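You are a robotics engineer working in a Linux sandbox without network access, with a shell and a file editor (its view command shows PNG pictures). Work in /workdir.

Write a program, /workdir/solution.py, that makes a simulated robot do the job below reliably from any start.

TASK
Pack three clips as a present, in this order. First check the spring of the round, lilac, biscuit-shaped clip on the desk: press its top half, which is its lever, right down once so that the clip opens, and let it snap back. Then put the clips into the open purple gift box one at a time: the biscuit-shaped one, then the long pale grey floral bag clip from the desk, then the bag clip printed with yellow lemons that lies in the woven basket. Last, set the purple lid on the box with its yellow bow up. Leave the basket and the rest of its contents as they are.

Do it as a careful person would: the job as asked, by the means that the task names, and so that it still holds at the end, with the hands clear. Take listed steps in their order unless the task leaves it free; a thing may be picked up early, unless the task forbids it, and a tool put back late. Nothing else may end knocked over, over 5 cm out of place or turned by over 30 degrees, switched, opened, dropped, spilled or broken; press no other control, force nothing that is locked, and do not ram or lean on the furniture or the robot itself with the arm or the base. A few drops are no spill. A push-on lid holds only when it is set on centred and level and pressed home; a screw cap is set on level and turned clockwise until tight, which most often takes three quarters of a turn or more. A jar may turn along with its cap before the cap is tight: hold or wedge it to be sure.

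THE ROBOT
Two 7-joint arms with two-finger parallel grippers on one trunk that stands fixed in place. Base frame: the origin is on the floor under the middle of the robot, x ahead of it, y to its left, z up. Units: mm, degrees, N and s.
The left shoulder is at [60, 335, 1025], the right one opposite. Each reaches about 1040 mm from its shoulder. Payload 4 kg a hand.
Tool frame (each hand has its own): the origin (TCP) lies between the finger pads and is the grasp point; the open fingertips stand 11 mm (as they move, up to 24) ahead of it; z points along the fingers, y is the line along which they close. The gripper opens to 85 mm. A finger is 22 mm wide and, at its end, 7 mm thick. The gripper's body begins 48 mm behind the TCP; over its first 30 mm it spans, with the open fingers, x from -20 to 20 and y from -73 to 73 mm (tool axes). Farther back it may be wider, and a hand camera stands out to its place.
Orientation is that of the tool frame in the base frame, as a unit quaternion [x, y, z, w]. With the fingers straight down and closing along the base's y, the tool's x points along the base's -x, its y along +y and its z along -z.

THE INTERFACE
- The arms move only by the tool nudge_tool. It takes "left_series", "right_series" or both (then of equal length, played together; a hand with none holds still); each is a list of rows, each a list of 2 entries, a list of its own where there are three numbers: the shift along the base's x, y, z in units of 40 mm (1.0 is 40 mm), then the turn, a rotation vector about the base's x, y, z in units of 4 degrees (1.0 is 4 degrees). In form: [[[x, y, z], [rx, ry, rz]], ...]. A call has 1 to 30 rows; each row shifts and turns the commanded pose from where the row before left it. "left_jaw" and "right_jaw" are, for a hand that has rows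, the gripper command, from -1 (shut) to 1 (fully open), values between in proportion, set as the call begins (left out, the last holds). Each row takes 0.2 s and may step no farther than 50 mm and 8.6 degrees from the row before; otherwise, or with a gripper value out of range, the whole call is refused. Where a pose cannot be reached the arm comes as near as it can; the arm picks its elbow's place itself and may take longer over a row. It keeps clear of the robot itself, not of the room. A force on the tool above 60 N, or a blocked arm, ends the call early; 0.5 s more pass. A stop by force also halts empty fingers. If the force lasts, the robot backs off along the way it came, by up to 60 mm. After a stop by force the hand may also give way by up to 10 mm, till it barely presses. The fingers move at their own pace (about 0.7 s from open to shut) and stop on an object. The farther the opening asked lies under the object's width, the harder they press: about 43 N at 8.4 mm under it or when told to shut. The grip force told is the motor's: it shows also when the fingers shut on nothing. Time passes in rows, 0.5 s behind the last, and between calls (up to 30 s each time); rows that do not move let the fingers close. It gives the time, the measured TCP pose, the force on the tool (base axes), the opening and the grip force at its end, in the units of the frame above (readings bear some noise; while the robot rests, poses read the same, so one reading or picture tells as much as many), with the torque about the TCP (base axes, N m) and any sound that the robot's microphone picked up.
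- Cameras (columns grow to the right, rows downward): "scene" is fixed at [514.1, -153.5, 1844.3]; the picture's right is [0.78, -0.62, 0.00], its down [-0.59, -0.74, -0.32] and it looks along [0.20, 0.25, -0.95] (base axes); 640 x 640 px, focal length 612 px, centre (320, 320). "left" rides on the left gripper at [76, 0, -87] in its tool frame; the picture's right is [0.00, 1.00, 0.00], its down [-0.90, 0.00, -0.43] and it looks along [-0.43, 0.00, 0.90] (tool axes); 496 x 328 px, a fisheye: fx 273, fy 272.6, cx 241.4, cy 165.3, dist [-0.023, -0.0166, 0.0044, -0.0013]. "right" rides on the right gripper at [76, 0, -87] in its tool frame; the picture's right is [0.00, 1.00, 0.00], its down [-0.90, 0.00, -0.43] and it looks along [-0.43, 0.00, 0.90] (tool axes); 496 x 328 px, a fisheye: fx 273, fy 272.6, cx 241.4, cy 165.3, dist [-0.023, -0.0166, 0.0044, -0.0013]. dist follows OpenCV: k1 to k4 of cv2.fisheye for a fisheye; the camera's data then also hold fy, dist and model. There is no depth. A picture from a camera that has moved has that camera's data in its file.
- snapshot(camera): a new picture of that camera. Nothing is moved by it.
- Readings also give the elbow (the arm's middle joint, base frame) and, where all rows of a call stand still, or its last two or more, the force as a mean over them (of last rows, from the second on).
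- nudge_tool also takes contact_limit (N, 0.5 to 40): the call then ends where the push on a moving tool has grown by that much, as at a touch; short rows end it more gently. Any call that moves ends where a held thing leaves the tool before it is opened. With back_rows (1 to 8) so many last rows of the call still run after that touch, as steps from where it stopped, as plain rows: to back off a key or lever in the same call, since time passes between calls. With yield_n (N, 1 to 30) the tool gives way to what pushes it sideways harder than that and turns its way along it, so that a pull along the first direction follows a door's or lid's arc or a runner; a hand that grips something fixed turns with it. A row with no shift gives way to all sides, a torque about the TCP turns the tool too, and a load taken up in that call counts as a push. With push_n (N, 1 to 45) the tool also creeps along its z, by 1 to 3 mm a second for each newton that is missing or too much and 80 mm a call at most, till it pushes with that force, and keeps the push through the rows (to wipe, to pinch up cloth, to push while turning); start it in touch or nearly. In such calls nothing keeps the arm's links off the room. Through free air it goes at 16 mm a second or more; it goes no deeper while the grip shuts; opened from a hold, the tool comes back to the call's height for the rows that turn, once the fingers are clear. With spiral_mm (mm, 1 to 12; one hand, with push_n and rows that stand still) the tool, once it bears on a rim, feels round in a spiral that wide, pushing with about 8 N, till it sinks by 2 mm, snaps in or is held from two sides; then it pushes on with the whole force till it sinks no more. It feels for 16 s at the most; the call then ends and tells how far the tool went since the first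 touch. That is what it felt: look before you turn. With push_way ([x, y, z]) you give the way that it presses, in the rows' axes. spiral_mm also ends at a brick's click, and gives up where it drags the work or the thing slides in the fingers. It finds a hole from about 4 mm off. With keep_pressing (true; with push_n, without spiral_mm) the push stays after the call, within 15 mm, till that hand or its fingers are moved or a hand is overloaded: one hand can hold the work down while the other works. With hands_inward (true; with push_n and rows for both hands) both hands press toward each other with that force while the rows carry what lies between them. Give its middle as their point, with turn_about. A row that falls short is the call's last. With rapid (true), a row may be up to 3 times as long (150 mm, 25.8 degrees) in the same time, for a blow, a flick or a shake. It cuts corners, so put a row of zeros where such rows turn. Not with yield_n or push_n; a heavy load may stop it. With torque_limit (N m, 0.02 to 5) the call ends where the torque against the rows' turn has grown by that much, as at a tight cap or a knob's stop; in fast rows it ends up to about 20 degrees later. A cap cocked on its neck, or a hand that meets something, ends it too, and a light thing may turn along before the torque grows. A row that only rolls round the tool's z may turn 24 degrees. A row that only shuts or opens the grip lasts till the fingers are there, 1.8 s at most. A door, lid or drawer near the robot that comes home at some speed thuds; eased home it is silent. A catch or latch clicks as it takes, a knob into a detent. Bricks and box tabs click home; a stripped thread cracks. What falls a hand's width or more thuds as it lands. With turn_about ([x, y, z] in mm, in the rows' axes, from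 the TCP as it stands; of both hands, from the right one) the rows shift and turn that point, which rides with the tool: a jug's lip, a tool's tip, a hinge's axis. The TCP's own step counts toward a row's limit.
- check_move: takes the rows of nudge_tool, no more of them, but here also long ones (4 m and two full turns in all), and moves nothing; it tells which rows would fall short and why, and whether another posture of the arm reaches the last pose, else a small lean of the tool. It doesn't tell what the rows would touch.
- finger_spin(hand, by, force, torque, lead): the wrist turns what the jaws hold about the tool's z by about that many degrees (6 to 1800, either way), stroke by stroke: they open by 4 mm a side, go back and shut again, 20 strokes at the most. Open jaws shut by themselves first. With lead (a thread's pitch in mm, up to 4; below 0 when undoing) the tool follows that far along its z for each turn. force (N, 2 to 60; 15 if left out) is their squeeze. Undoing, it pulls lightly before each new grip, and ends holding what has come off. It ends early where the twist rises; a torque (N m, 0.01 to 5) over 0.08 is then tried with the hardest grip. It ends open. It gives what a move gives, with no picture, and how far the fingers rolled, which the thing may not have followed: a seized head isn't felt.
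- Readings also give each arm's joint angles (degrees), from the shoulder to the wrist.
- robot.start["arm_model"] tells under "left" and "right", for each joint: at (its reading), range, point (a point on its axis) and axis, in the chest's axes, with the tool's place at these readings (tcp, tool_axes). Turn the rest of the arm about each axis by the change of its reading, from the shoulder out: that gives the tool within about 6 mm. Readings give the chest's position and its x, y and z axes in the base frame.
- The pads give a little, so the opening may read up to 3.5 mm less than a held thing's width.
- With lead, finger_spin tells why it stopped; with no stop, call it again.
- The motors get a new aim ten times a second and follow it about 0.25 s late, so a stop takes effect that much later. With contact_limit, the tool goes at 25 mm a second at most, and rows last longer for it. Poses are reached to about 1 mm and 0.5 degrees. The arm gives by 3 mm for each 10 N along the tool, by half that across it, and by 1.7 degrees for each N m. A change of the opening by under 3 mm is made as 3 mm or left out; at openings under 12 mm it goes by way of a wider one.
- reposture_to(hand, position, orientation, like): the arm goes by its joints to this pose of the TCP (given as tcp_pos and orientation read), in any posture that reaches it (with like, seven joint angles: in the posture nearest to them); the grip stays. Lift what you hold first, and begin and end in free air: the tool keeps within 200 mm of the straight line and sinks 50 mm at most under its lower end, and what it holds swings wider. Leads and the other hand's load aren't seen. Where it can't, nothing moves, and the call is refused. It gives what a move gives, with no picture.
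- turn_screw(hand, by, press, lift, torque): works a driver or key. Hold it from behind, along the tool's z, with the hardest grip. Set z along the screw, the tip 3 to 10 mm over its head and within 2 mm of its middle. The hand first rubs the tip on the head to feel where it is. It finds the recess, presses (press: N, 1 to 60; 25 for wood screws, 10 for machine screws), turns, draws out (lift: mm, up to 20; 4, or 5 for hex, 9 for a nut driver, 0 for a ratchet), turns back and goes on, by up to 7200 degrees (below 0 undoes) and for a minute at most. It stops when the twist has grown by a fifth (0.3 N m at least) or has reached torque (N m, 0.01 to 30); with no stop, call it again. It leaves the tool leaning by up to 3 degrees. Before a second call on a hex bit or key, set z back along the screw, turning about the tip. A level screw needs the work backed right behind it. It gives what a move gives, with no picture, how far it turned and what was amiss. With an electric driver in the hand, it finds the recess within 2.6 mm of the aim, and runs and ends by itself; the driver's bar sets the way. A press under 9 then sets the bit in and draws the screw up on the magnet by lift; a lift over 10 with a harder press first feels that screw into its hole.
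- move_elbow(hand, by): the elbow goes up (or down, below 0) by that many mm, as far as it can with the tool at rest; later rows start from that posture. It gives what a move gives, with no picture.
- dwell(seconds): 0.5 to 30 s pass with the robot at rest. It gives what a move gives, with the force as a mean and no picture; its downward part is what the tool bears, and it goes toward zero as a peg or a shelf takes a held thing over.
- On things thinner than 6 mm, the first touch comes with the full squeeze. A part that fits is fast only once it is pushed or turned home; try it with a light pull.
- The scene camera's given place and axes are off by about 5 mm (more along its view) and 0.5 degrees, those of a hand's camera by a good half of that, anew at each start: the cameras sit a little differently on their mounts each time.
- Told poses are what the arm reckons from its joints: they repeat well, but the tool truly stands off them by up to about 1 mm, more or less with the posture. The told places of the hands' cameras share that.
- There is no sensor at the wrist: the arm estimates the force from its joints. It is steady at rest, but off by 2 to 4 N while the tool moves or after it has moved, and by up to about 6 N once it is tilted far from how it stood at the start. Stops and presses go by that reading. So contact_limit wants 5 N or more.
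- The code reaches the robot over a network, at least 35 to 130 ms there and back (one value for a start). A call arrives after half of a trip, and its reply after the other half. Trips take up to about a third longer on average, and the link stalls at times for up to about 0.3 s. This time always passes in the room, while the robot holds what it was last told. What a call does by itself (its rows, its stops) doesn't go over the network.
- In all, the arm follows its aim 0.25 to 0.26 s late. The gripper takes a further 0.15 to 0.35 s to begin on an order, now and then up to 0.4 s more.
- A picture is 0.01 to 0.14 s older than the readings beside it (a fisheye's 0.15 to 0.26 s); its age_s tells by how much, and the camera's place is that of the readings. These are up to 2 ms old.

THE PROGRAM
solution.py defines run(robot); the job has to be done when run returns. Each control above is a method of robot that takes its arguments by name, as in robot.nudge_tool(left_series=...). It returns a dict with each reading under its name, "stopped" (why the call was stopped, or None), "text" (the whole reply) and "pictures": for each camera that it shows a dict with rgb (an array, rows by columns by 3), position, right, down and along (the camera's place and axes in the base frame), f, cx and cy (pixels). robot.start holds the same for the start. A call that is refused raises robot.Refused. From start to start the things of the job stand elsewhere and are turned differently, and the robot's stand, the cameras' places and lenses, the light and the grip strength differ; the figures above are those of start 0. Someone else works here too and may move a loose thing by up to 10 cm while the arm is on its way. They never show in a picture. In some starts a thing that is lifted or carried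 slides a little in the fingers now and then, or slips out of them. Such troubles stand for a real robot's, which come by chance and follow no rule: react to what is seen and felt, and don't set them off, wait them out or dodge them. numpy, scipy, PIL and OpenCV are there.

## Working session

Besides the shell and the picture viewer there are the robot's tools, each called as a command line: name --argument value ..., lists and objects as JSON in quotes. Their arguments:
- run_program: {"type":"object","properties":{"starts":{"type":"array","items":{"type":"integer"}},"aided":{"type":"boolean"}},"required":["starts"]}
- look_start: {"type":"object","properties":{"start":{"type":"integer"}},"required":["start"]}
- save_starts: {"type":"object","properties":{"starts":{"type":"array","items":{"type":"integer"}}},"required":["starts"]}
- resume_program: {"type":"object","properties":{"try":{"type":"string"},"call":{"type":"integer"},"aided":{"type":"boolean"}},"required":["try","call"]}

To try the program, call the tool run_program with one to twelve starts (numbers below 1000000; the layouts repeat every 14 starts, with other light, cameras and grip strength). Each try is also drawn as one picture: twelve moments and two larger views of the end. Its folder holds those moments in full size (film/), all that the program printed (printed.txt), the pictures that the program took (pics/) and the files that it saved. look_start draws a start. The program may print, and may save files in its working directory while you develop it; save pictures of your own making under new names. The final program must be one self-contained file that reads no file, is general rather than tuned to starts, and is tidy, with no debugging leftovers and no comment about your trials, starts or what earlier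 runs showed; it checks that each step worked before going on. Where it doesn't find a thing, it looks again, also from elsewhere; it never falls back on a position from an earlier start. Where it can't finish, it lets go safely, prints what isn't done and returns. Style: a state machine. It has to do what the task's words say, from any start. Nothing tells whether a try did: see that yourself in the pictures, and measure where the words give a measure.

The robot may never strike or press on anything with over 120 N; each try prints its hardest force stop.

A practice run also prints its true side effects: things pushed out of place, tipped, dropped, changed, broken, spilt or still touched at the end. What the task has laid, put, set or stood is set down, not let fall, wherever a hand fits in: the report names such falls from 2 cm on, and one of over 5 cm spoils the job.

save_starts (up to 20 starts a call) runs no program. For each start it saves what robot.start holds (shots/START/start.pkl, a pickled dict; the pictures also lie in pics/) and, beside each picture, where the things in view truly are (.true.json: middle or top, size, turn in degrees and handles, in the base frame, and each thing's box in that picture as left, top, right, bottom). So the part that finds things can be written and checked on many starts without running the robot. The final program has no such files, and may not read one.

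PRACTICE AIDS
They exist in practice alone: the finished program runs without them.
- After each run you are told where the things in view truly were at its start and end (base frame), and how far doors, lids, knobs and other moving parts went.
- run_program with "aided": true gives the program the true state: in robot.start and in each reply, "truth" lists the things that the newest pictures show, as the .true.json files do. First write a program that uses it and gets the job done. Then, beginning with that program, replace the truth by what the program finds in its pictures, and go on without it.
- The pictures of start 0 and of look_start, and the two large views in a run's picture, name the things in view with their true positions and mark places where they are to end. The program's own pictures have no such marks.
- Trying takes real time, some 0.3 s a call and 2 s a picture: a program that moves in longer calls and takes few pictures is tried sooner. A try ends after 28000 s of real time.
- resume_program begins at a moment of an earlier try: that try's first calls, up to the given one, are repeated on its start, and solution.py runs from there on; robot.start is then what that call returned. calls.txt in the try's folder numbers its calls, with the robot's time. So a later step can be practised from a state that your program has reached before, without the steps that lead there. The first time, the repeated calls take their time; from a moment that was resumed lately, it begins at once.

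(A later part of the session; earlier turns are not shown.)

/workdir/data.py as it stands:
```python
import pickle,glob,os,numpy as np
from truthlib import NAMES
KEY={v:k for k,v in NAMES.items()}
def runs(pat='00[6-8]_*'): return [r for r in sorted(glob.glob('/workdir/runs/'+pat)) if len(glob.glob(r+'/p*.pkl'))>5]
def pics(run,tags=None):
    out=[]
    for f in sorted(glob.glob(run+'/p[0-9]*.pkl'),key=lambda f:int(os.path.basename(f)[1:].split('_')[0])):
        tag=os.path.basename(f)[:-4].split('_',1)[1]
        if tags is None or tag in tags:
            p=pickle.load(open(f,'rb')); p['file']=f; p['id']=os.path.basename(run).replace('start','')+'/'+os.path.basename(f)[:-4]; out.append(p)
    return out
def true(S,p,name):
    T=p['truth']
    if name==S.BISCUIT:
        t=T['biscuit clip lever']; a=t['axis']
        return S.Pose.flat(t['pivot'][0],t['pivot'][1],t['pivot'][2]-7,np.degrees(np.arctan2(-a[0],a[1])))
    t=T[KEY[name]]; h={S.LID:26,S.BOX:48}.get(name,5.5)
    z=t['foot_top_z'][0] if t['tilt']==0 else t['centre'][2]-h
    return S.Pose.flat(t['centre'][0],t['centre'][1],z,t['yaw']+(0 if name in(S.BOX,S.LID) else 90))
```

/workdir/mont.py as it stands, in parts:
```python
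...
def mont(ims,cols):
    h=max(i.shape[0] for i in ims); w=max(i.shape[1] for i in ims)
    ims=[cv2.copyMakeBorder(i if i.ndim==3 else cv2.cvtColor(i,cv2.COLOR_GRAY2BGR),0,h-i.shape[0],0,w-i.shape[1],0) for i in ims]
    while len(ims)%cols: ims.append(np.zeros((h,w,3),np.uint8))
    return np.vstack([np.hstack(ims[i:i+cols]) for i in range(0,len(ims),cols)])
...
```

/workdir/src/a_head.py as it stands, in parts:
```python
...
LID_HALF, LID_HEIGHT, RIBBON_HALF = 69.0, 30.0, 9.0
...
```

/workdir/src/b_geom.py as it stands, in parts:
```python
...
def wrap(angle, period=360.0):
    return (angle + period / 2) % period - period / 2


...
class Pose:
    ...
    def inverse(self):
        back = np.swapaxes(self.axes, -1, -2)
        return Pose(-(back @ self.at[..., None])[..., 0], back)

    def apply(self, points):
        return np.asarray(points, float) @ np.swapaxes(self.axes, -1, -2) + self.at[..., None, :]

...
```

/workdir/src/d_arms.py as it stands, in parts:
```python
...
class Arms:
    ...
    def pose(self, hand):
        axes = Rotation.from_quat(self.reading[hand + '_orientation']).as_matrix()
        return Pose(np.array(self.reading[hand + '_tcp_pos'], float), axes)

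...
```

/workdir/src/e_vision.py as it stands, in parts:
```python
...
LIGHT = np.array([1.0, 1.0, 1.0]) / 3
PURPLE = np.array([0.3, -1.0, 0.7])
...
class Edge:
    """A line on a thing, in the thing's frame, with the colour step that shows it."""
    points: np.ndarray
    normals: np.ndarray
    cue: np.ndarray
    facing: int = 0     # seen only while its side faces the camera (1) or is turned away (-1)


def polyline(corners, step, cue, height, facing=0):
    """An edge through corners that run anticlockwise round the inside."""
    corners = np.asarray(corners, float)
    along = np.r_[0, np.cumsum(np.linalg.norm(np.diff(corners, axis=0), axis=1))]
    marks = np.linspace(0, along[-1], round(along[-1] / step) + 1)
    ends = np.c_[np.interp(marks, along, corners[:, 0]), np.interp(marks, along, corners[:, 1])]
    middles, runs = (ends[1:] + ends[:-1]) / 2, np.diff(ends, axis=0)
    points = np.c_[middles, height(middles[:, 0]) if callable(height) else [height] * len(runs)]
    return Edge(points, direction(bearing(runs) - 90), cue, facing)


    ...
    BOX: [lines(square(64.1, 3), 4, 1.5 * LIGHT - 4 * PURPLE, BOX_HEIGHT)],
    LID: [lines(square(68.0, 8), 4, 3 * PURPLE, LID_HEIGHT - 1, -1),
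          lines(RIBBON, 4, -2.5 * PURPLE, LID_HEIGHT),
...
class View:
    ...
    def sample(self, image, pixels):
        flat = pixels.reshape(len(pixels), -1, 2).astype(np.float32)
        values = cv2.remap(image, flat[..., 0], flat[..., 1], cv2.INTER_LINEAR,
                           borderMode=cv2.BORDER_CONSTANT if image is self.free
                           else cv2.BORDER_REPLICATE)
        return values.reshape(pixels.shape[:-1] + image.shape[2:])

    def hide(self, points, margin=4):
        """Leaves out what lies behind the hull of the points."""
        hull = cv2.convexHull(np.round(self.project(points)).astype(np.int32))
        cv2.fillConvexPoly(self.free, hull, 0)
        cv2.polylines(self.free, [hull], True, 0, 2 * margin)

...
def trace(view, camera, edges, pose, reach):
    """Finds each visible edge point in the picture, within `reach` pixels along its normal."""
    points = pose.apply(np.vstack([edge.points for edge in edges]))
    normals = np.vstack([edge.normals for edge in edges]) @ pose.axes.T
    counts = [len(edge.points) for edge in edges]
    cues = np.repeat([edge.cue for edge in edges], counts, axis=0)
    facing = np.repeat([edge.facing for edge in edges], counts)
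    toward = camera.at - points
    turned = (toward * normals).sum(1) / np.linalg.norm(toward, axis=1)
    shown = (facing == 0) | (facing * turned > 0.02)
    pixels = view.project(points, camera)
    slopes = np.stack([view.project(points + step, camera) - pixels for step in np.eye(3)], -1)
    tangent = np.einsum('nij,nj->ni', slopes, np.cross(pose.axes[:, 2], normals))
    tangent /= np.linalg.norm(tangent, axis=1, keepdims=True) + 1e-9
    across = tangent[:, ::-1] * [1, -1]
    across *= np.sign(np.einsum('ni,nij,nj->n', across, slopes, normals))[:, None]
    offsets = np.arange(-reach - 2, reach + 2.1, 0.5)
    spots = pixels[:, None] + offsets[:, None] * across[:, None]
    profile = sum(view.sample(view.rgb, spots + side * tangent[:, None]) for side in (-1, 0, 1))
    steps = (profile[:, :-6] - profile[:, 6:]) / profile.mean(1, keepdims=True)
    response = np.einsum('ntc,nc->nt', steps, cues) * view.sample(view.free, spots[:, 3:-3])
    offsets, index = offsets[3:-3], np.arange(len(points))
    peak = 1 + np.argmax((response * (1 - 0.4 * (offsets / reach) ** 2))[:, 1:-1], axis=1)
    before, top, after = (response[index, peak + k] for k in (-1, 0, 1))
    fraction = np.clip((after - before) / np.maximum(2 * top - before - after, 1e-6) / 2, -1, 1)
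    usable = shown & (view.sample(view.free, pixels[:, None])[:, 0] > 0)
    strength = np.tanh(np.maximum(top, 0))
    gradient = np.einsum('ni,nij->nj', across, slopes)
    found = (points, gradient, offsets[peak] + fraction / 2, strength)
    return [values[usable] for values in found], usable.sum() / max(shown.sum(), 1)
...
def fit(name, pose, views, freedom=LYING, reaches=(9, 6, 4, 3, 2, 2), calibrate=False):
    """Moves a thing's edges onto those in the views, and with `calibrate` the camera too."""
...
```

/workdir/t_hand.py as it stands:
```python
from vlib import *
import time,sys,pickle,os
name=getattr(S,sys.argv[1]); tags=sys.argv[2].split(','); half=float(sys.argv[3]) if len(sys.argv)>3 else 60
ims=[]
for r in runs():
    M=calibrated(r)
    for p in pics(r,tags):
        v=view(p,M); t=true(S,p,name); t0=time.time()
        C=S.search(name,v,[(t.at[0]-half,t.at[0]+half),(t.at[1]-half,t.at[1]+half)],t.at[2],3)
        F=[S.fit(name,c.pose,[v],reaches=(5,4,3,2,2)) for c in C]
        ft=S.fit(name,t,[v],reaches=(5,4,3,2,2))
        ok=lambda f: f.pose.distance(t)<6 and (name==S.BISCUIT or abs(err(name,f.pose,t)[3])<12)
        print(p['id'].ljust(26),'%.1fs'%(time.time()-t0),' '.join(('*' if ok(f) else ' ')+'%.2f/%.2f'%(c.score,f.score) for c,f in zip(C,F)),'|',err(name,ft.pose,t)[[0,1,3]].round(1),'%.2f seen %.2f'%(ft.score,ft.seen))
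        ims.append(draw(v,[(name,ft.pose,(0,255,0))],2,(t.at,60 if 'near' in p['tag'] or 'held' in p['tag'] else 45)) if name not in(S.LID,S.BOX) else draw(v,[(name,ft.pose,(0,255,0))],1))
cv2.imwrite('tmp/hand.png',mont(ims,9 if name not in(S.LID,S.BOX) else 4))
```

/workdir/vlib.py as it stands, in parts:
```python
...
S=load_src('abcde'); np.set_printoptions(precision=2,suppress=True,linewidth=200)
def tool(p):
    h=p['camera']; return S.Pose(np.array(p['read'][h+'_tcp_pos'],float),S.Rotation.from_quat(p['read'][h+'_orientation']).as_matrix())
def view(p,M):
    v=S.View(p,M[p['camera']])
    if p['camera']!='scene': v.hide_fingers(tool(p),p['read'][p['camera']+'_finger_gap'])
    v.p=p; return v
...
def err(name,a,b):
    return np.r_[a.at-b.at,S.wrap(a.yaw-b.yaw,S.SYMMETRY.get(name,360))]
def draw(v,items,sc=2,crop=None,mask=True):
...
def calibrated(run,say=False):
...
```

```bash
cd /workdir && python t_hand.py LID lid,lidhover,lidnear,capped 120 | cut -c1-120; python - <<'E'
import cv2
i=cv2.imread('/workdir/tmp/hand.png'); cv2.imwrite('/workdir/tmp/hand_l.png',i[:328*5])
E
```

```text
006_0/p44_lid              0.1s *0.55/0.59  0.31/0.33  0.28/0.30 | [ 1.   0.3 -0.1] 0.59 seen 1.00
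006_0/p45_lidhover         0.1s *0.48/0.64  0.28/0.29  0.27/0.29 | [ 1.   0.2 -0.5] 0.64 seen 0.92
006_0/p46_lidnear          0.1s *0.44/0.71  0.30/0.35  0.27/0.29 | [ 0.3  0.5 -0.2] 0.71 seen 0.79
006_0/p52_capped           0.1s *0.59/0.71  0.32/0.46  0.32/0.26 | [-0.3  2.   0.7] 0.71 seen 1.00
007_1/p47_lid              0.1s *0.37/0.48  0.28/0.32  0.25/0.24 | [ 1.3  1.5 -0. ] 0.48 seen 1.00
007_1/p48_lidhover         0.1s  0.30/0.31  0.27/0.21  0.18/0.18 | [ 1.4  0.3 -0. ] 0.42 seen 0.93
007_1/p49_lidnear          0.1s *0.42/0.54  0.27/0.35  0.27/0.22 | [1.  0.7 0.3] 0.54 seen 0.84
007_1/p59_capped           0.1s *0.58/0.69  0.32/0.41  0.31/0.26 | [ 1.   1.1 -0.6] 0.69 seen 1.00
007_11/p47_lid             0.1s *0.53/0.52  0.32/0.40  0.31/0.25 | [-0.7  2.2 -0.1] 0.52 seen 1.00
007_11/p48_lidhover        0.1s *0.24/0.29  0.21/0.21  0.18/0.21 | [-1.1  2.1 -0.4] 0.29 seen 0.90
007_11/p49_lidnear         0.1s *0.29/0.43  0.24/0.31  0.20/0.22 | [-1.   1.7 -0.4] 0.43 seen 0.78
007_11/p62_capped          0.1s *0.59/0.67  0.32/0.28  0.31/0.38 | [-0.4  1.  -0.2] 0.67 seen 1.00
007_8/p54_lid              0.1s *0.56/0.57  0.32/0.36  0.32/0.28 | [ 0.1  0.8 -0.2] 0.57 seen 1.00
007_8/p55_lidhover         0.1s *0.59/0.73  0.31/0.36  0.30/0.30 | [-0.7  1.   0. ] 0.73 seen 0.92
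007_8/p56_lidnear          0.1s *0.52/0.76  0.31/0.35  0.27/0.27 | [-0.3  0.2 -0.1] 0.76 seen 0.82
007_8/p69_capped           0.1s *0.60/0.65  0.32/0.41  0.32/0.26 | [-0.2  0.1 -0.1] 0.65 seen 1.00
008_10/p47_lid             0.1s *0.63/0.70  0.34/0.30  0.32/0.28 | [-0.5  1.4 -0.4] 0.70 seen 1.00
008_10/p48_lidhover        0.1s *0.52/0.64  0.32/0.29  0.30/0.34 | [-0.3  1.2 -0.4] 0.64 seen 0.89
008_10/p49_lidnear         0.1s *0.48/0.72  0.31/0.37  0.29/0.29 | [ 0.2  1.3 -0.4] 0.72 seen 0.80
008_10/p59_capped          0.1s *0.61/0.72  0.33/0.45  0.32/0.29 | [-0.3  0.8 -0.4] 0.72 seen 1.00
008_12/p45_lid             0.1s *0.55/0.59  0.32/0.21  0.31/0.29 | [0.7 2.3 0.3] 0.58 seen 1.00
008_12/p46_lidhover        0.1s *0.26/0.39  0.22/0.17  0.21/0.26 | [ 0.3  2.2 -0.4] 0.39 seen 0.90
008_12/p47_lidnear         0.1s  0.31/0.39  0.24/0.22  0.21/0.31 | [ 0.   1.8 -0.3] 0.46 seen 0.79
008_12/p54_lid             0.1s *0.57/0.61  0.32/0.34  0.31/0.28 | [ 0.7  2.  -0.2] 0.60 seen 1.00
008_12/p55_lidhover        0.1s *0.26/0.32  0.22/0.17  0.21/0.19 | [-0.7  2.1 -2.3] 0.32 seen 0.87
008_12/p56_lidnear         0.1s  0.31/0.31  0.23/0.19  0.23/0.29 | [ 0.8  1.6 -0.6] 0.45 seen 0.72
008_12/p63_capped          0.1s *0.62/0.67  0.33/0.26  0.30/0.25 | [-0.5  2.  -0.4] 0.67 seen 1.00
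008_2/p47_lid              0.1s *0.47/0.50  0.33/0.36  0.26/0.25 | [-0.5  1.3  0. ] 0.51 seen 1.00
008_2/p48_lidhover         0.1s *0.33/0.47  0.29/0.31  0.26/0.21 | [-0.7  0.8 -0.3] 0.46 seen 0.84
008_2/p49_lidnear          0.1s *0.34/0.55  0.30/0.37  0.23/0.21 | [-0.3 -0.1 -0. ] 0.55 seen 0.70
008_2/p56_capped           0.1s *0.56/0.69  0.33/0.30  0.31/0.43 | [-1.5 -0.5 -0.5] 0.69 seen 1.00
008_28/p47_lid             0.1s *0.61/0.71  0.34/0.32  0.32/0.44 | [-0.3  0.5 -0. ] 0.71 seen 1.00
008_28/p48_lidhover        0.1s *0.48/0.68  0.28/0.28  0.28/0.36 | [-0.  -0.4 -0. ] 0.68 seen 0.92
008_28/p49_lidnear         0.1s *0.43/0.74  0.28/0.36  0.27/0.30 | [-0.7  0.3 -0.1] 0.73 seen 0.80
008_28/p59_capped          0.1s *0.57/0.72  0.32/0.44  0.31/0.26 | [-1.   0.6  0.5] 0.72 seen 1.00
008_29/p47_lid             0.1s *0.58/0.60  0.33/0.39  0.31/0.26 | [-0.7 -0.3 -0.4] 0.60 seen 1.00
008_29/p48_lidhover        0.1s *0.47/0.54  0.28/0.24  0.27/0.29 | [-1.   0.3 -0.6] 0.55 seen 0.91
008_29/p49_lidnear         0.1s *0.46/0.61  0.31/0.38  0.26/0.25 | [-0.5  0.2 -0.5] 0.62 seen 0.78
008_29/p56_capped          0.1s *0.58/0.66  0.32/0.40  0.30/0.27 | [-0.6 -1.2 -0.7] 0.66 seen 1.00
008_3/p47_lid              0.1s *0.62/0.63  0.34/0.33  0.31/0.28 | [-2.7  1.3  0.2] 0.63 seen 1.00
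008_3/p48_lidhover         0.1s *0.46/0.48  0.25/0.27  0.24/0.20 | [-1.4  2.8  0.3] 0.49 seen 0.91
008_3/p49_lidnear          0.1s *0.40/0.53  0.25/0.35  0.24/0.21 | [-1.8  2.4 -0.2] 0.53 seen 0.79
008_3/p56_capped           0.1s *0.59/0.66  0.35/0.25  0.31/0.42 | [-1.8  1.  -0.2] 0.66 seen 1.00
008_4/p47_lid              0.1s *0.62/0.71  0.33/0.44  0.32/0.28 | [-0.4  1.4  0.2] 0.71 seen 1.00
008_4/p48_lidhover         0.1s *0.59/0.77  0.32/0.43  0.30/0.15 | [-0.9 -0.8  0.3] 0.77 seen 0.90
008_4/p49_lidnear          0.1s *0.50/0.79  0.33/0.38  0.26/0.29 | [-0.1 -0.1  0.2] 0.79 seen 0.78
008_4/p59_capped           0.1s *0.62/0.72  0.34/0.30  0.32/0.44 | [-0.4  1.  -0. ] 0.72 seen 1.00
008_5/p47_lid              0.1s *0.62/0.70  0.34/0.36  0.32/0.28 | [ 1.5 -0.9  0.2] 0.70 seen 1.00
008_5/p48_lidhover         0.1s *0.30/0.42  0.24/0.27  0.24/0.18 | [ 0.7 -0.8 -0.8] 0.42 seen 0.88
008_5/p49_lidnear          0.1s  0.31/0.41  0.24/0.34  0.23/0.23 | [ 0.8 -0.6 -0.2] 0.49 seen 0.81
008_5/p56_capped           0.1s *0.60/0.70  0.32/0.26  0.32/0.42 | [1.2 0.2 0.6] 0.70 seen 1.00
008_6/p47_lid              0.1s *0.60/0.63  0.35/0.32  0.29/0.26 | [ 0.6 -0.2  0.2] 0.63 seen 1.00
008_6/p48_lidhover         0.1s *0.34/0.47  0.26/0.24  0.22/0.29 | [ 0.4  0.5 -0.1] 0.47 seen 0.92
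008_6/p49_lidnear          0.1s  0.36/0.41  0.26/0.24  0.23/0.33 | [ 0.1  0.2 -0.1] 0.53 seen 0.80
008_6/p56_capped           0.1s *0.59/0.72  0.34/0.43  0.31/0.28 | [ 0.3 -0.5  0.3] 0.72 seen 1.00
008_7/p54_lid              0.1s *0.64/0.68  0.34/0.33  0.32/0.26 | [-0.8  0.3 -0.3] 0.68 seen 1.00
008_7/p55_lidhover         0.1s *0.61/0.75  0.31/0.37  0.30/0.15 | [-1.4  0.5 -0.3] 0.75 seen 0.90
008_7/p56_lidnear          0.1s *0.53/0.77  0.32/0.38  0.27/0.28 | [-1.2  0.2 -0.2] 0.77 seen 0.81
008_7/p63_capped           0.1s *0.58/0.71  0.33/0.44  0.31/0.26 | [-1.1  0.2 -0.4] 0.71 seen 1.00
```

View /workdir/tmp/hand_l.png

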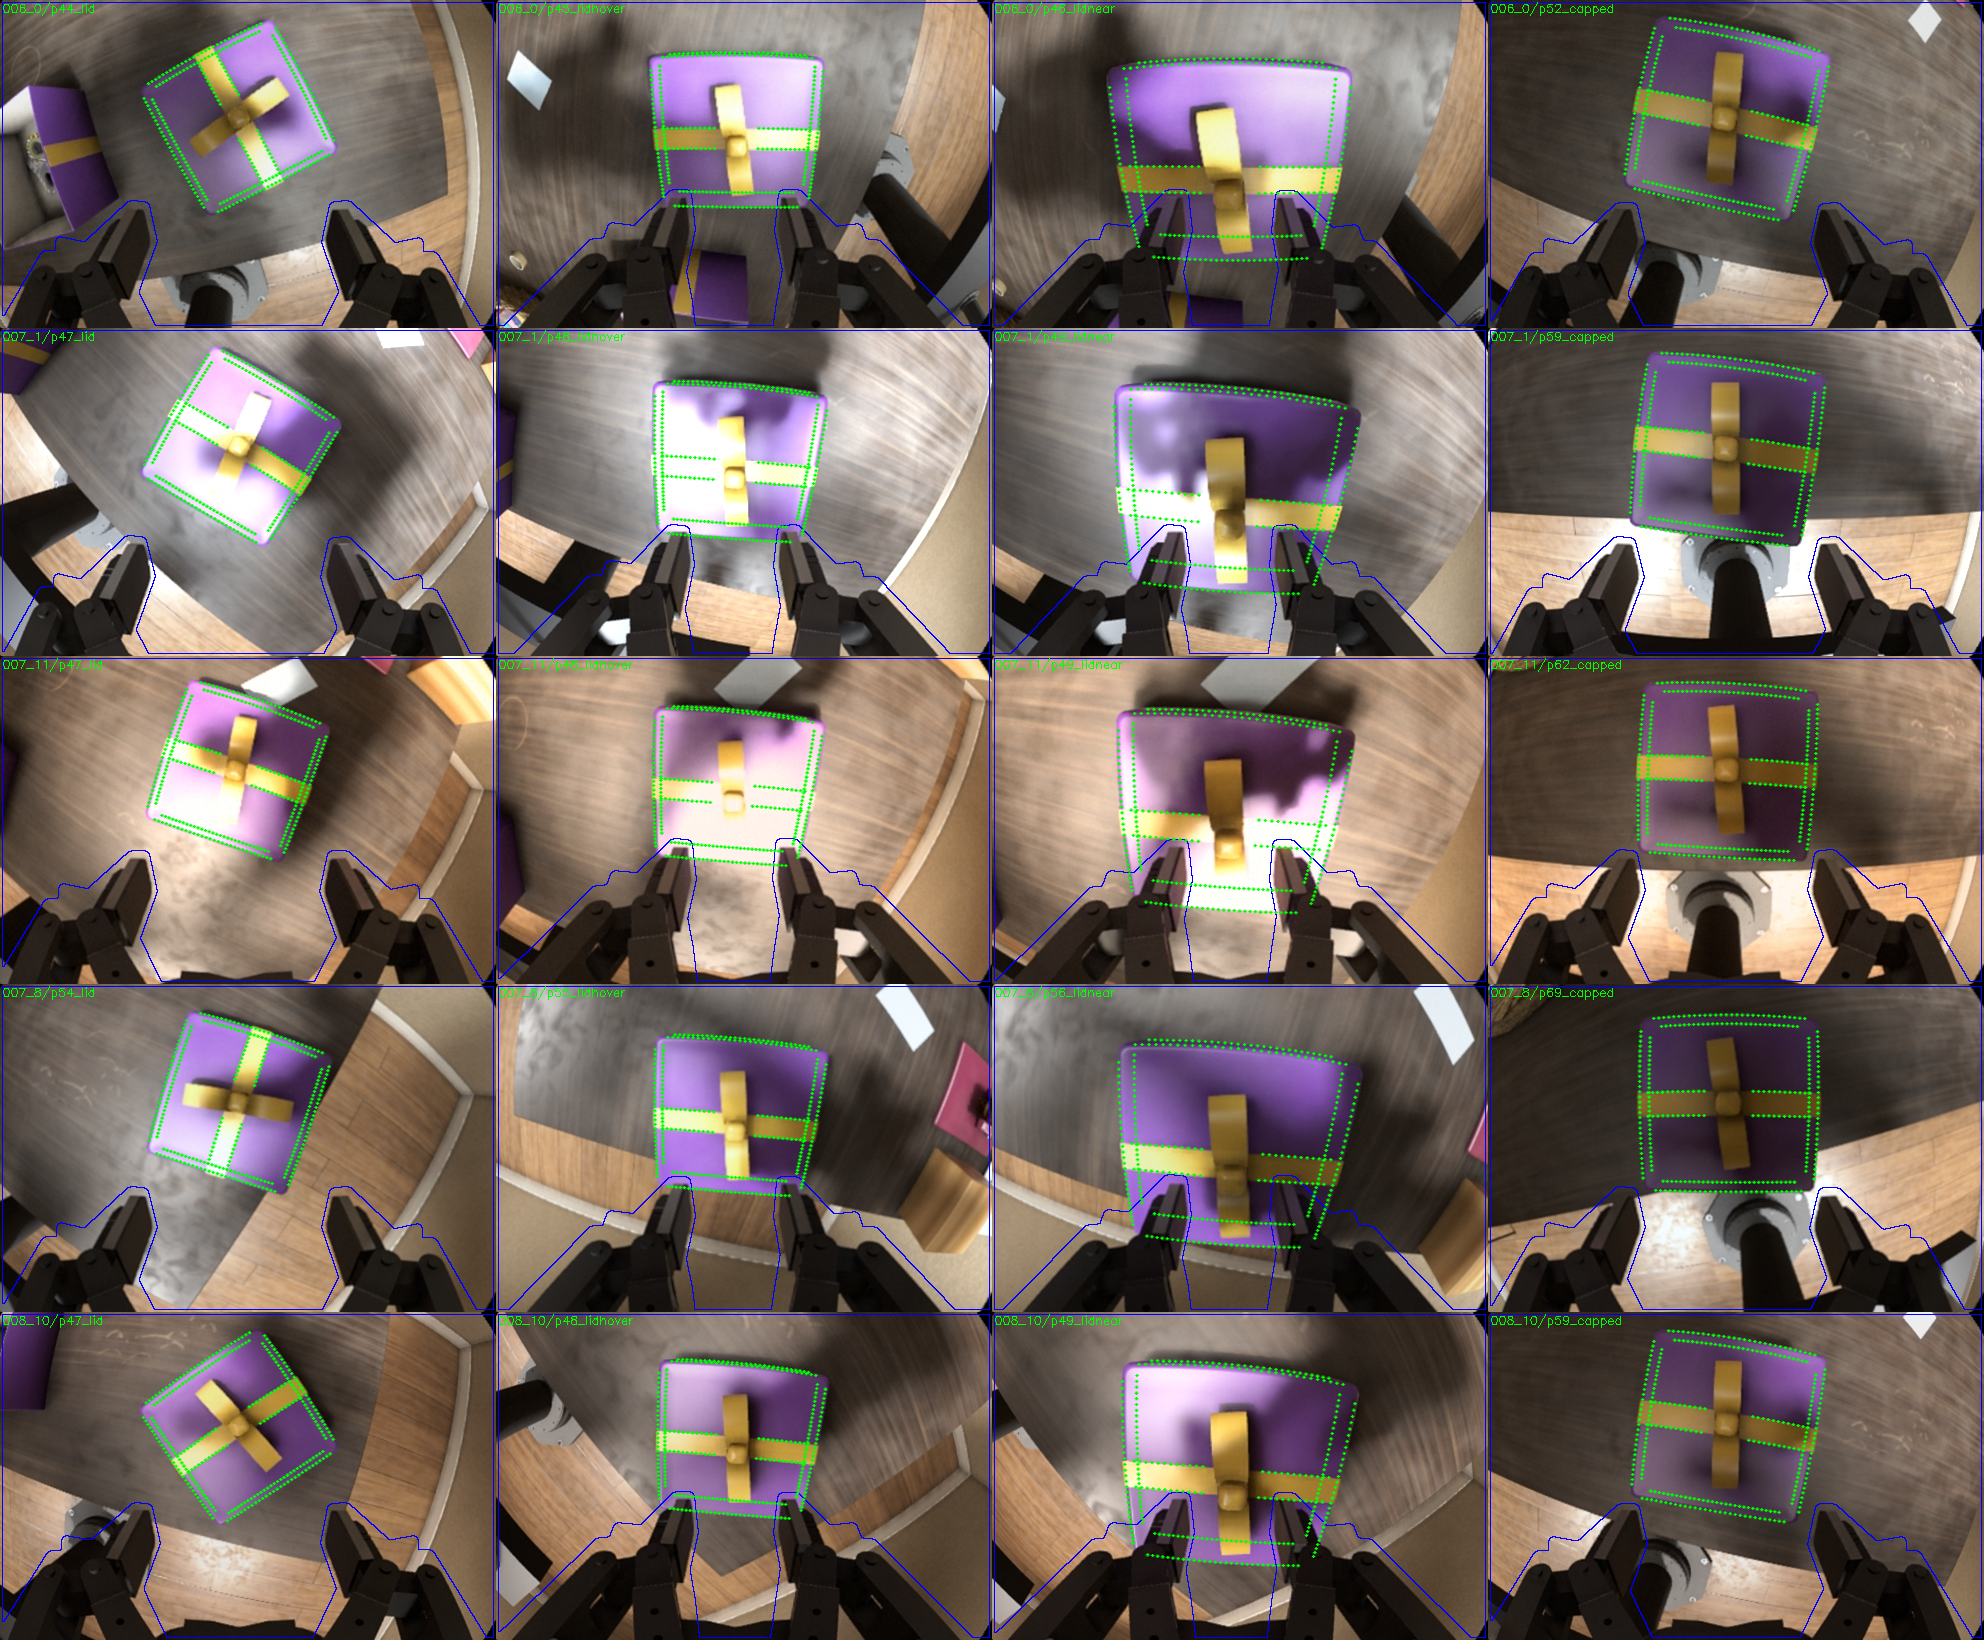

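```bash
cd /workdir && python - <<'E'
s=open('src/e_vision.py').read()
s=s.replace("""    facing: int = 0     # seen only while its side faces the camera (1) or is turned away (-1)
""","""    facing: int = 0     # seen only while its side faces the camera (1) or is turned away (-1)
    glare: float = 0    # how much a step to a brighter inside counts in place of the cue
""")
s=s.replace("def polyline(corners, step, cue, height, facing=0):","def polyline(corners, step, cue, height, facing=0, glare=0):")
s=s.replace("cue, facing)","cue, facing, glare)")
s=s.replace("3 * PURPLE, LID_HEIGHT - 1, -1)","3 * PURPLE, LID_HEIGHT - 1, -1, 2)")
s=s.replace("""    facing = np.repeat([edge.facing for edge in edges], counts)
""","""    facing, glare = np.repeat([(edge.facing, edge.glare) for edge in edges], counts, axis=0).T
""")
s=s.replace("""    response = np.einsum('ntc,nc->nt', steps, cues) * view.sample(view.free, spots[:, 3:-3])
""","""    response = np.maximum(np.einsum('ntc,nc->nt', steps, cues), steps @ LIGHT * glare[:, None])
    response *= view.sample(view.free, spots[:, 3:-3])
""")
open('src/e_vision.py','w').write(s)
E
python t_hand.py LID lid,lidhover,lidnear 120 | cut -c1-120 | grep -E "007_1/|007_11|008_12|008_5|008_6|008_2/"
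cat > t_cap.py <<'E'
from vlib import *
ims=[]
def lidview(p,M):
    v=view(p,M); return v
for r in runs():
    P=pics(r); M=calibrated(r)
    if not any(p['tag']=='lidover' for p in P): continue
    k=[i for i,p in enumerate(P) if p['tag']=='lidover'][0]
    over=P[k]; h=over['camera']
    pb=[p for p in P[:k] if p['tag']=='box'][-1]; tb=true(S,over,S.BOX)
    bv=S.fit(S.BOX,true(S,pb,S.BOX),[view(pb,M)])
    near=[p for p in P[:k] if p['tag']=='lidnear'][-1]; down=[p for p in P[:k] if p['tag']=='liddown'][-1]
    lid=S.fit(S.LID,true(S,near,S.LID),[view(near,M)]).pose
    held=tool(down).inverse()@lid
    out=[]
    for p in P[k-3:k+1]:
        v=view(p,M); f=S.fit(S.LID,tool(p)@held,[v],freedom=(6,6,4,5,5,6),reaches=(20,14,9,6,4,3,2,2))
        t=p['truth']['box lid']; c=f.pose.apply([0,0,26])[0]
        hh=tool(p).inverse()@f.pose
        out.append('%s %.2f t%.1f/%d'%(hh.apply([0,0,10])[0].round(1),f.score,f.pose.tilt,t['tilt']))
        if p is over: e=np.r_[c-t['centre'],S.wrap(f.pose.yaw-t['yaw'],90)]; ims.append(draw(v,[(S.LID,f.pose,(0,255,0))],1))
    eb=err(S.BOX,bv.pose,true(S,pb,S.BOX))
    sides=[]
    for p in P[k-2:k]:
        v=view(p,M); v.hide((tool(p)@hh).apply([(x,y,z) for x in(-69,69) for y in np.linspace(-69,69,9) for z in (0,30)]+[(y,x,z) for x in(-69,69) for y in np.linspace(-69,69,9) for z in (0,30)]))
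        f=S.fit(S.BOX,bv.pose,[v]); sides.append('%s %.2f/%.2f'%(err(S.BOX,f.pose,tb)[[0,1,3]].round(1),f.score,f.seen)); ims.append(draw(v,[(S.BOX,f.pose,(0,255,0))],1))
    print(r[-7:],'lid err',e.round(1),'box err',eb.round(1),'%.2f'%bv.score,'REL',(e-eb).round(1),'sides',*sides); print('      ',*out)
cv2.imwrite('tmp/cap.png',mont(ims[:18],3))
E
python t_cap.py
```

```text
007_1/p47_lid              0.1s *0.37/0.57  0.28/0.33  0.25/0.27 | [1.2 0.9 0.2] 0.56 seen 1.00
007_1/p48_lidhover         0.1s  0.30/0.34  0.27/0.22  0.18/0.19 | [ 1.5 -0.1 -0.1] 0.49 seen 0.93
007_1/p49_lidnear          0.1s *0.42/0.54  0.27/0.36  0.27/0.22 | [1.1 0.7 0.3] 0.54 seen 0.84
007_11/p47_lid             0.1s *0.53/0.57  0.32/0.40  0.31/0.25 | [-0.5  1.1 -0.1] 0.56 seen 1.00
007_11/p48_lidhover        0.1s *0.24/0.39  0.21/0.24  0.18/0.23 | [-0.6 -0.2 -0.3] 0.39 seen 0.91
007_11/p49_lidnear         0.1s *0.29/0.47  0.24/0.31  0.20/0.24 | [-1.   1.3 -0.3] 0.43 seen 0.79
008_12/p45_lid             0.1s *0.55/0.66  0.32/0.21  0.31/0.30 | [0.8 2.4 0.4] 0.66 seen 1.00
008_12/p46_lidhover        0.1s *0.26/0.38  0.22/0.19  0.21/0.26 | [ 0.2  2.1 -0.6] 0.41 seen 0.89
008_12/p47_lidnear         0.1s  0.31/0.37  0.24/0.23  0.21/0.31 | [ 0.   1.8 -0.3] 0.45 seen 0.79
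008_12/p54_lid             0.1s *0.57/0.68  0.32/0.34  0.31/0.31 | [ 0.8  2.1 -0.1] 0.67 seen 1.00
008_12/p55_lidhover        0.1s *0.26/0.38  0.22/0.22  0.21/0.23 | [-0.8  1.4 -2.1] 0.36 seen 0.87
008_12/p56_lidnear         0.1s  0.31/0.33  0.23/0.20  0.23/0.29 | [ 0.8  1.5 -0.5] 0.47 seen 0.72
008_2/p47_lid              0.1s *0.47/0.61  0.33/0.37  0.26/0.27 | [-0.4  1.6  0.1] 0.61 seen 1.00
008_2/p48_lidhover         0.1s *0.33/0.49  0.29/0.32  0.26/0.22 | [-0.7  0.7 -0.3] 0.48 seen 0.84
008_2/p49_lidnear          0.1s *0.34/0.62  0.30/0.37  0.23/0.21 | [-0.3 -0.1 -0. ] 0.56 seen 0.70
008_5/p47_lid              0.1s *0.62/0.74  0.34/0.36  0.32/0.32 | [ 1.6 -0.8  0.2] 0.74 seen 1.00
008_5/p48_lidhover         0.1s *0.30/0.50  0.24/0.27  0.24/0.21 | [ 1.6 -0.   0.4] 0.52 seen 0.88
008_5/p49_lidnear          0.1s  0.31/0.43  0.24/0.34  0.23/0.26 | [0.7 0.1 0.2] 0.57 seen 0.82
008_6/p47_lid              0.1s *0.60/0.70  0.35/0.33  0.29/0.29 | [ 0.6 -0.4  0.2] 0.70 seen 1.00
008_6/p48_lidhover         0.1s *0.34/0.51  0.26/0.26  0.22/0.29 | [0.7 0.7 0.4] 0.51 seen 0.92
008_6/p49_lidnear          0.1s  0.36/0.41  0.26/0.25  0.23/0.34 | [ 0.2  0.4 -0.1] 0.54 seen 0.80
_start0 lid err [0.2 1.6 2.  0.1] box err [-0.1  1.3 -0.   0.2] 0.75 REL [ 0.2  0.3  2.  -0.1] sides [ 0.7  0.3 -0. ] 0.75/0.10 [0.7 2.1 0.3] 0.73/0.61
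       [ 0.4 -0.8 46.5] 0.74 t0.6/0 [-0.  -1.2 45.6] 0.71 t1.5/2 [-0.5 -1.7 45.3] 0.60 t1.5/1 [ 0.6 -1.2 45.5] 0.61 t0.9/1
_start1 lid err [ 1.6  0.4  0.3 -0.1] box err [ 1.5  0.8 -0.  -0.5] 0.70 REL [ 0.  -0.4  0.3  0.4] sides [ 1.6  2.1 -0.7] 0.53/0.85 [ 0.4  2.6 -0.8] 0.52/0.86
       [ 1.9  0.5 46.2] 0.51 t1.5/1 [ 2.2 -0.1 46.8] 0.57 t0.6/1 [ 1.9 -0.6 47.3] 0.62 t6.7/7 [ 2.6 -0.1 47.2] 0.59 t0.3/0
start11 lid err [-0.8  1.9  0.1 -0.2] box err [-0.7  0.  -0.  -0.5] 0.70 REL [-0.1  1.9  0.1  0.4] sides [ 0.7  0.5 -0.8] 0.55/0.93 [-1.4  1.3 -0.6] 0.55/1.00
       [-0.4 -1.3 45.7] 0.59 t2.6/1 [ 0.3 -1.3 43.8] 0.52 t5.6/0 [ 0.8 -0.2 46. ] 0.57 t4.7/5 [-0.5 -1.3 47.5] 0.63 t1.0/0
_start8 lid err [0.5 0.2 0.6 0.3] box err [-0.2 -0.4  0.   0.3] 0.64 REL [0.7 0.6 0.5 0. ] sides [-0.3 -1.   0.4] 0.55/0.90 [1.1 0.1 0. ] 0.43/0.83
       [ 0.5 -0.4 46. ] 0.74 t0.9/1 [-0.1 -1.3 46.7] 0.55 t3.2/1 [ 1.6  0.4 45.9] 0.56 t8.0/8 [ 0.9 -0.2 46.1] 0.54 t0.3/0
start10 lid err [-0.2  1.1  1.7 -0.4] box err [-0.3  0.5 -0.1  0.1] 0.78 REL [ 0.1  0.6  1.8 -0.5] sides [ 1.1 -0.9  0.2] 0.60/0.94 [-0.6 -0.3  0.4] 0.71/1.00
       [ 0.7  0.  45.6] 0.72 t0.4/0 [ 1.   0.5 44.8] 0.60 t1.3/0 [ 0.3 -0.1 45.8] 0.61 t1.2/1 [ 0.5  0.2 45. ] 0.65 t1.1/1
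start12 lid err [-0.3  2.5  0.9  0.1] box err [-0.1  1.1  0.1 -0.4] 0.72 REL [-0.2  1.4  0.7  0.5] sides [ 0.7  1.9 -0.3] 0.63/0.70 [-0.4  1.6 -0.3] 0.70/1.00
       [-2.   0.4 46.5] 0.51 t1.7/1 [-2.7  0.1 46.7] 0.75 t7.3/7 [ 2.1  3.7 41.8] 0.71 t4.3/1 [-2.4 -0.5 47.2] 0.69 t0.9/1
_start2 lid err [0.5 0.9 2.3 0.1] box err [-1.  -1.1 -0.   0.1] 0.74 REL [ 1.5  1.9  2.3 -0. ] sides [0.7 0.7 0.3] 0.57/0.71 [-1.8 -0.3  0.2] 0.69/1.00
       [-3.3  0.8 45.3] 0.65 t1.8/2 [-3.2  0.5 45. ] 0.72 t9.1/10 [-1.   3.1 42.8] 0.64 t2.6/0 [-3.3  0.3 44.9] 0.70 t0.8/0
start28 lid err [-0.1  1.1  1.7  0.7] box err [-0.5  0.1 -0.   0.5] 0.77 REL [0.4 1.  1.7 0.2] sides [-0.2 -2.3  0.5] 0.75/0.97 [0.7 0.9 0.5] 0.70/0.87
       [-1.3  0.7 46.5] 0.72 t1.6/0 [-1.9  0.2 45.7] 0.53 t2.6/0 [-1.1  0.7 45.8] 0.62 t9.2/12 [-1.3  0.1 46.4] 0.61 t0.6/0
start29 lid err [ 0.3  0.2  1.  -0.6] box err [-0.2 -1.5  0.  -0.7] 0.68 REL [0.5 1.7 0.9 0.2] sides [ 2.  -1.5 -0.6] 0.57/1.00 [-0.7 -1.5 -0.9] 0.49/0.89
       [-0.4  0.2 44.8] 0.64 t2.4/1 [-1.2 -0.6 45.7] 0.56 t1.9/1 [-0.8 -0.  46.5] 0.59 t6.5/8 [-0.6 -0.1 45.9] 0.61 t0.7/1
_start3 lid err [-1.4  0.   1.6  0.7] box err [-1.5 -0.1  0.1 -0.2] 0.73 REL [0.1 0.1 1.5 0.9] sides [-0.3  0.1 -0.2] 0.69/0.85 [-1.4 -0.1 -0.3] 0.76/0.75
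       [-2.8 -0.1 45.6] 0.60 t1.3/0 [-1.  -0.3 44.7] 0.47 t1.2/1 [-1.7  0.3 45. ] 0.55 t10.9/12 [-2.1 -0.2 45.4] 0.57 t1.5/1
_start4 lid err [-0.7  0.9  0.9  0.1] box err [-0.   0.1  0.  -0.2] 0.82 REL [-0.7  0.8  0.9  0.3] sides [ 1.7  1.  -0.2] 0.81/0.73 [-0.3  0.9 -0.1] 0.61/0.78
       [-0.2  0.  44.5] 0.80 t0.7/1 [-0.3  0.4 45.5] 0.65 t6.4/8 [ 1.   0.7 43.3] 0.60 t0.9/1 [-0.3 -1.  45.2] 0.70 t1.0/1
_start5 lid err [1.5 0.3 0.5 0.3] box err [ 2.  -0.5  0.  -0.2] 0.77 REL [-0.5  0.8  0.5  0.5] sides [ 2.6 -2.2 -0.4] 0.58/0.96 [ 1.6  0.2 -0.3] 0.74/0.92
       [ 0.3 -0.3 46.6] 0.61 t3.6/3 [ 0.9 -0.6 45.8] 0.63 t2.7/1 [ 0.7  0.7 46.2] 0.59 t4.6/6 [ 0.9 -0.1 46. ] 0.63 t2.3/1
_start6 lid err [ 0.3  1.2  1.4 -0.1] box err [ 0.6 -0.1 -0.1 -0.6] 0.78 REL [-0.3  1.3  1.5  0.5] sides [ 1.3 -2.  -0.3] 0.81/0.95 [ 0.1  0.4 -0.7] 0.79/0.72
       [ 0.6 -0.3 45.3] 0.59 t3.6/1 [ 0.6 -6.6 43.2] 0.47 t14.0/1 [-0.1 -0.8 48. ] 0.63 t16.0/16 [ 0.2 -0.7 46. ] 0.61 t2.5/1
_start7 lid err [-0.6  1.5  0.1 -0.8] box err [-1.1 -0.2 -0.  -0.2] 0.77 REL [ 0.5  1.7  0.1 -0.6] sides [ 1.  -2.5 -0.4] 0.65/0.99 [-1.2 -0.4 -0.3] 0.51/1.00
       [ 0.8 -0.5 46. ] 0.75 t0.5/1 [ 0.4 -0.5 45.9] 0.58 t2.1/1 [ 0.8  0.6 45.4] 0.59 t0.5/1 [ 0.1 -1.3 47.1] 0.61 t0.4/1
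```

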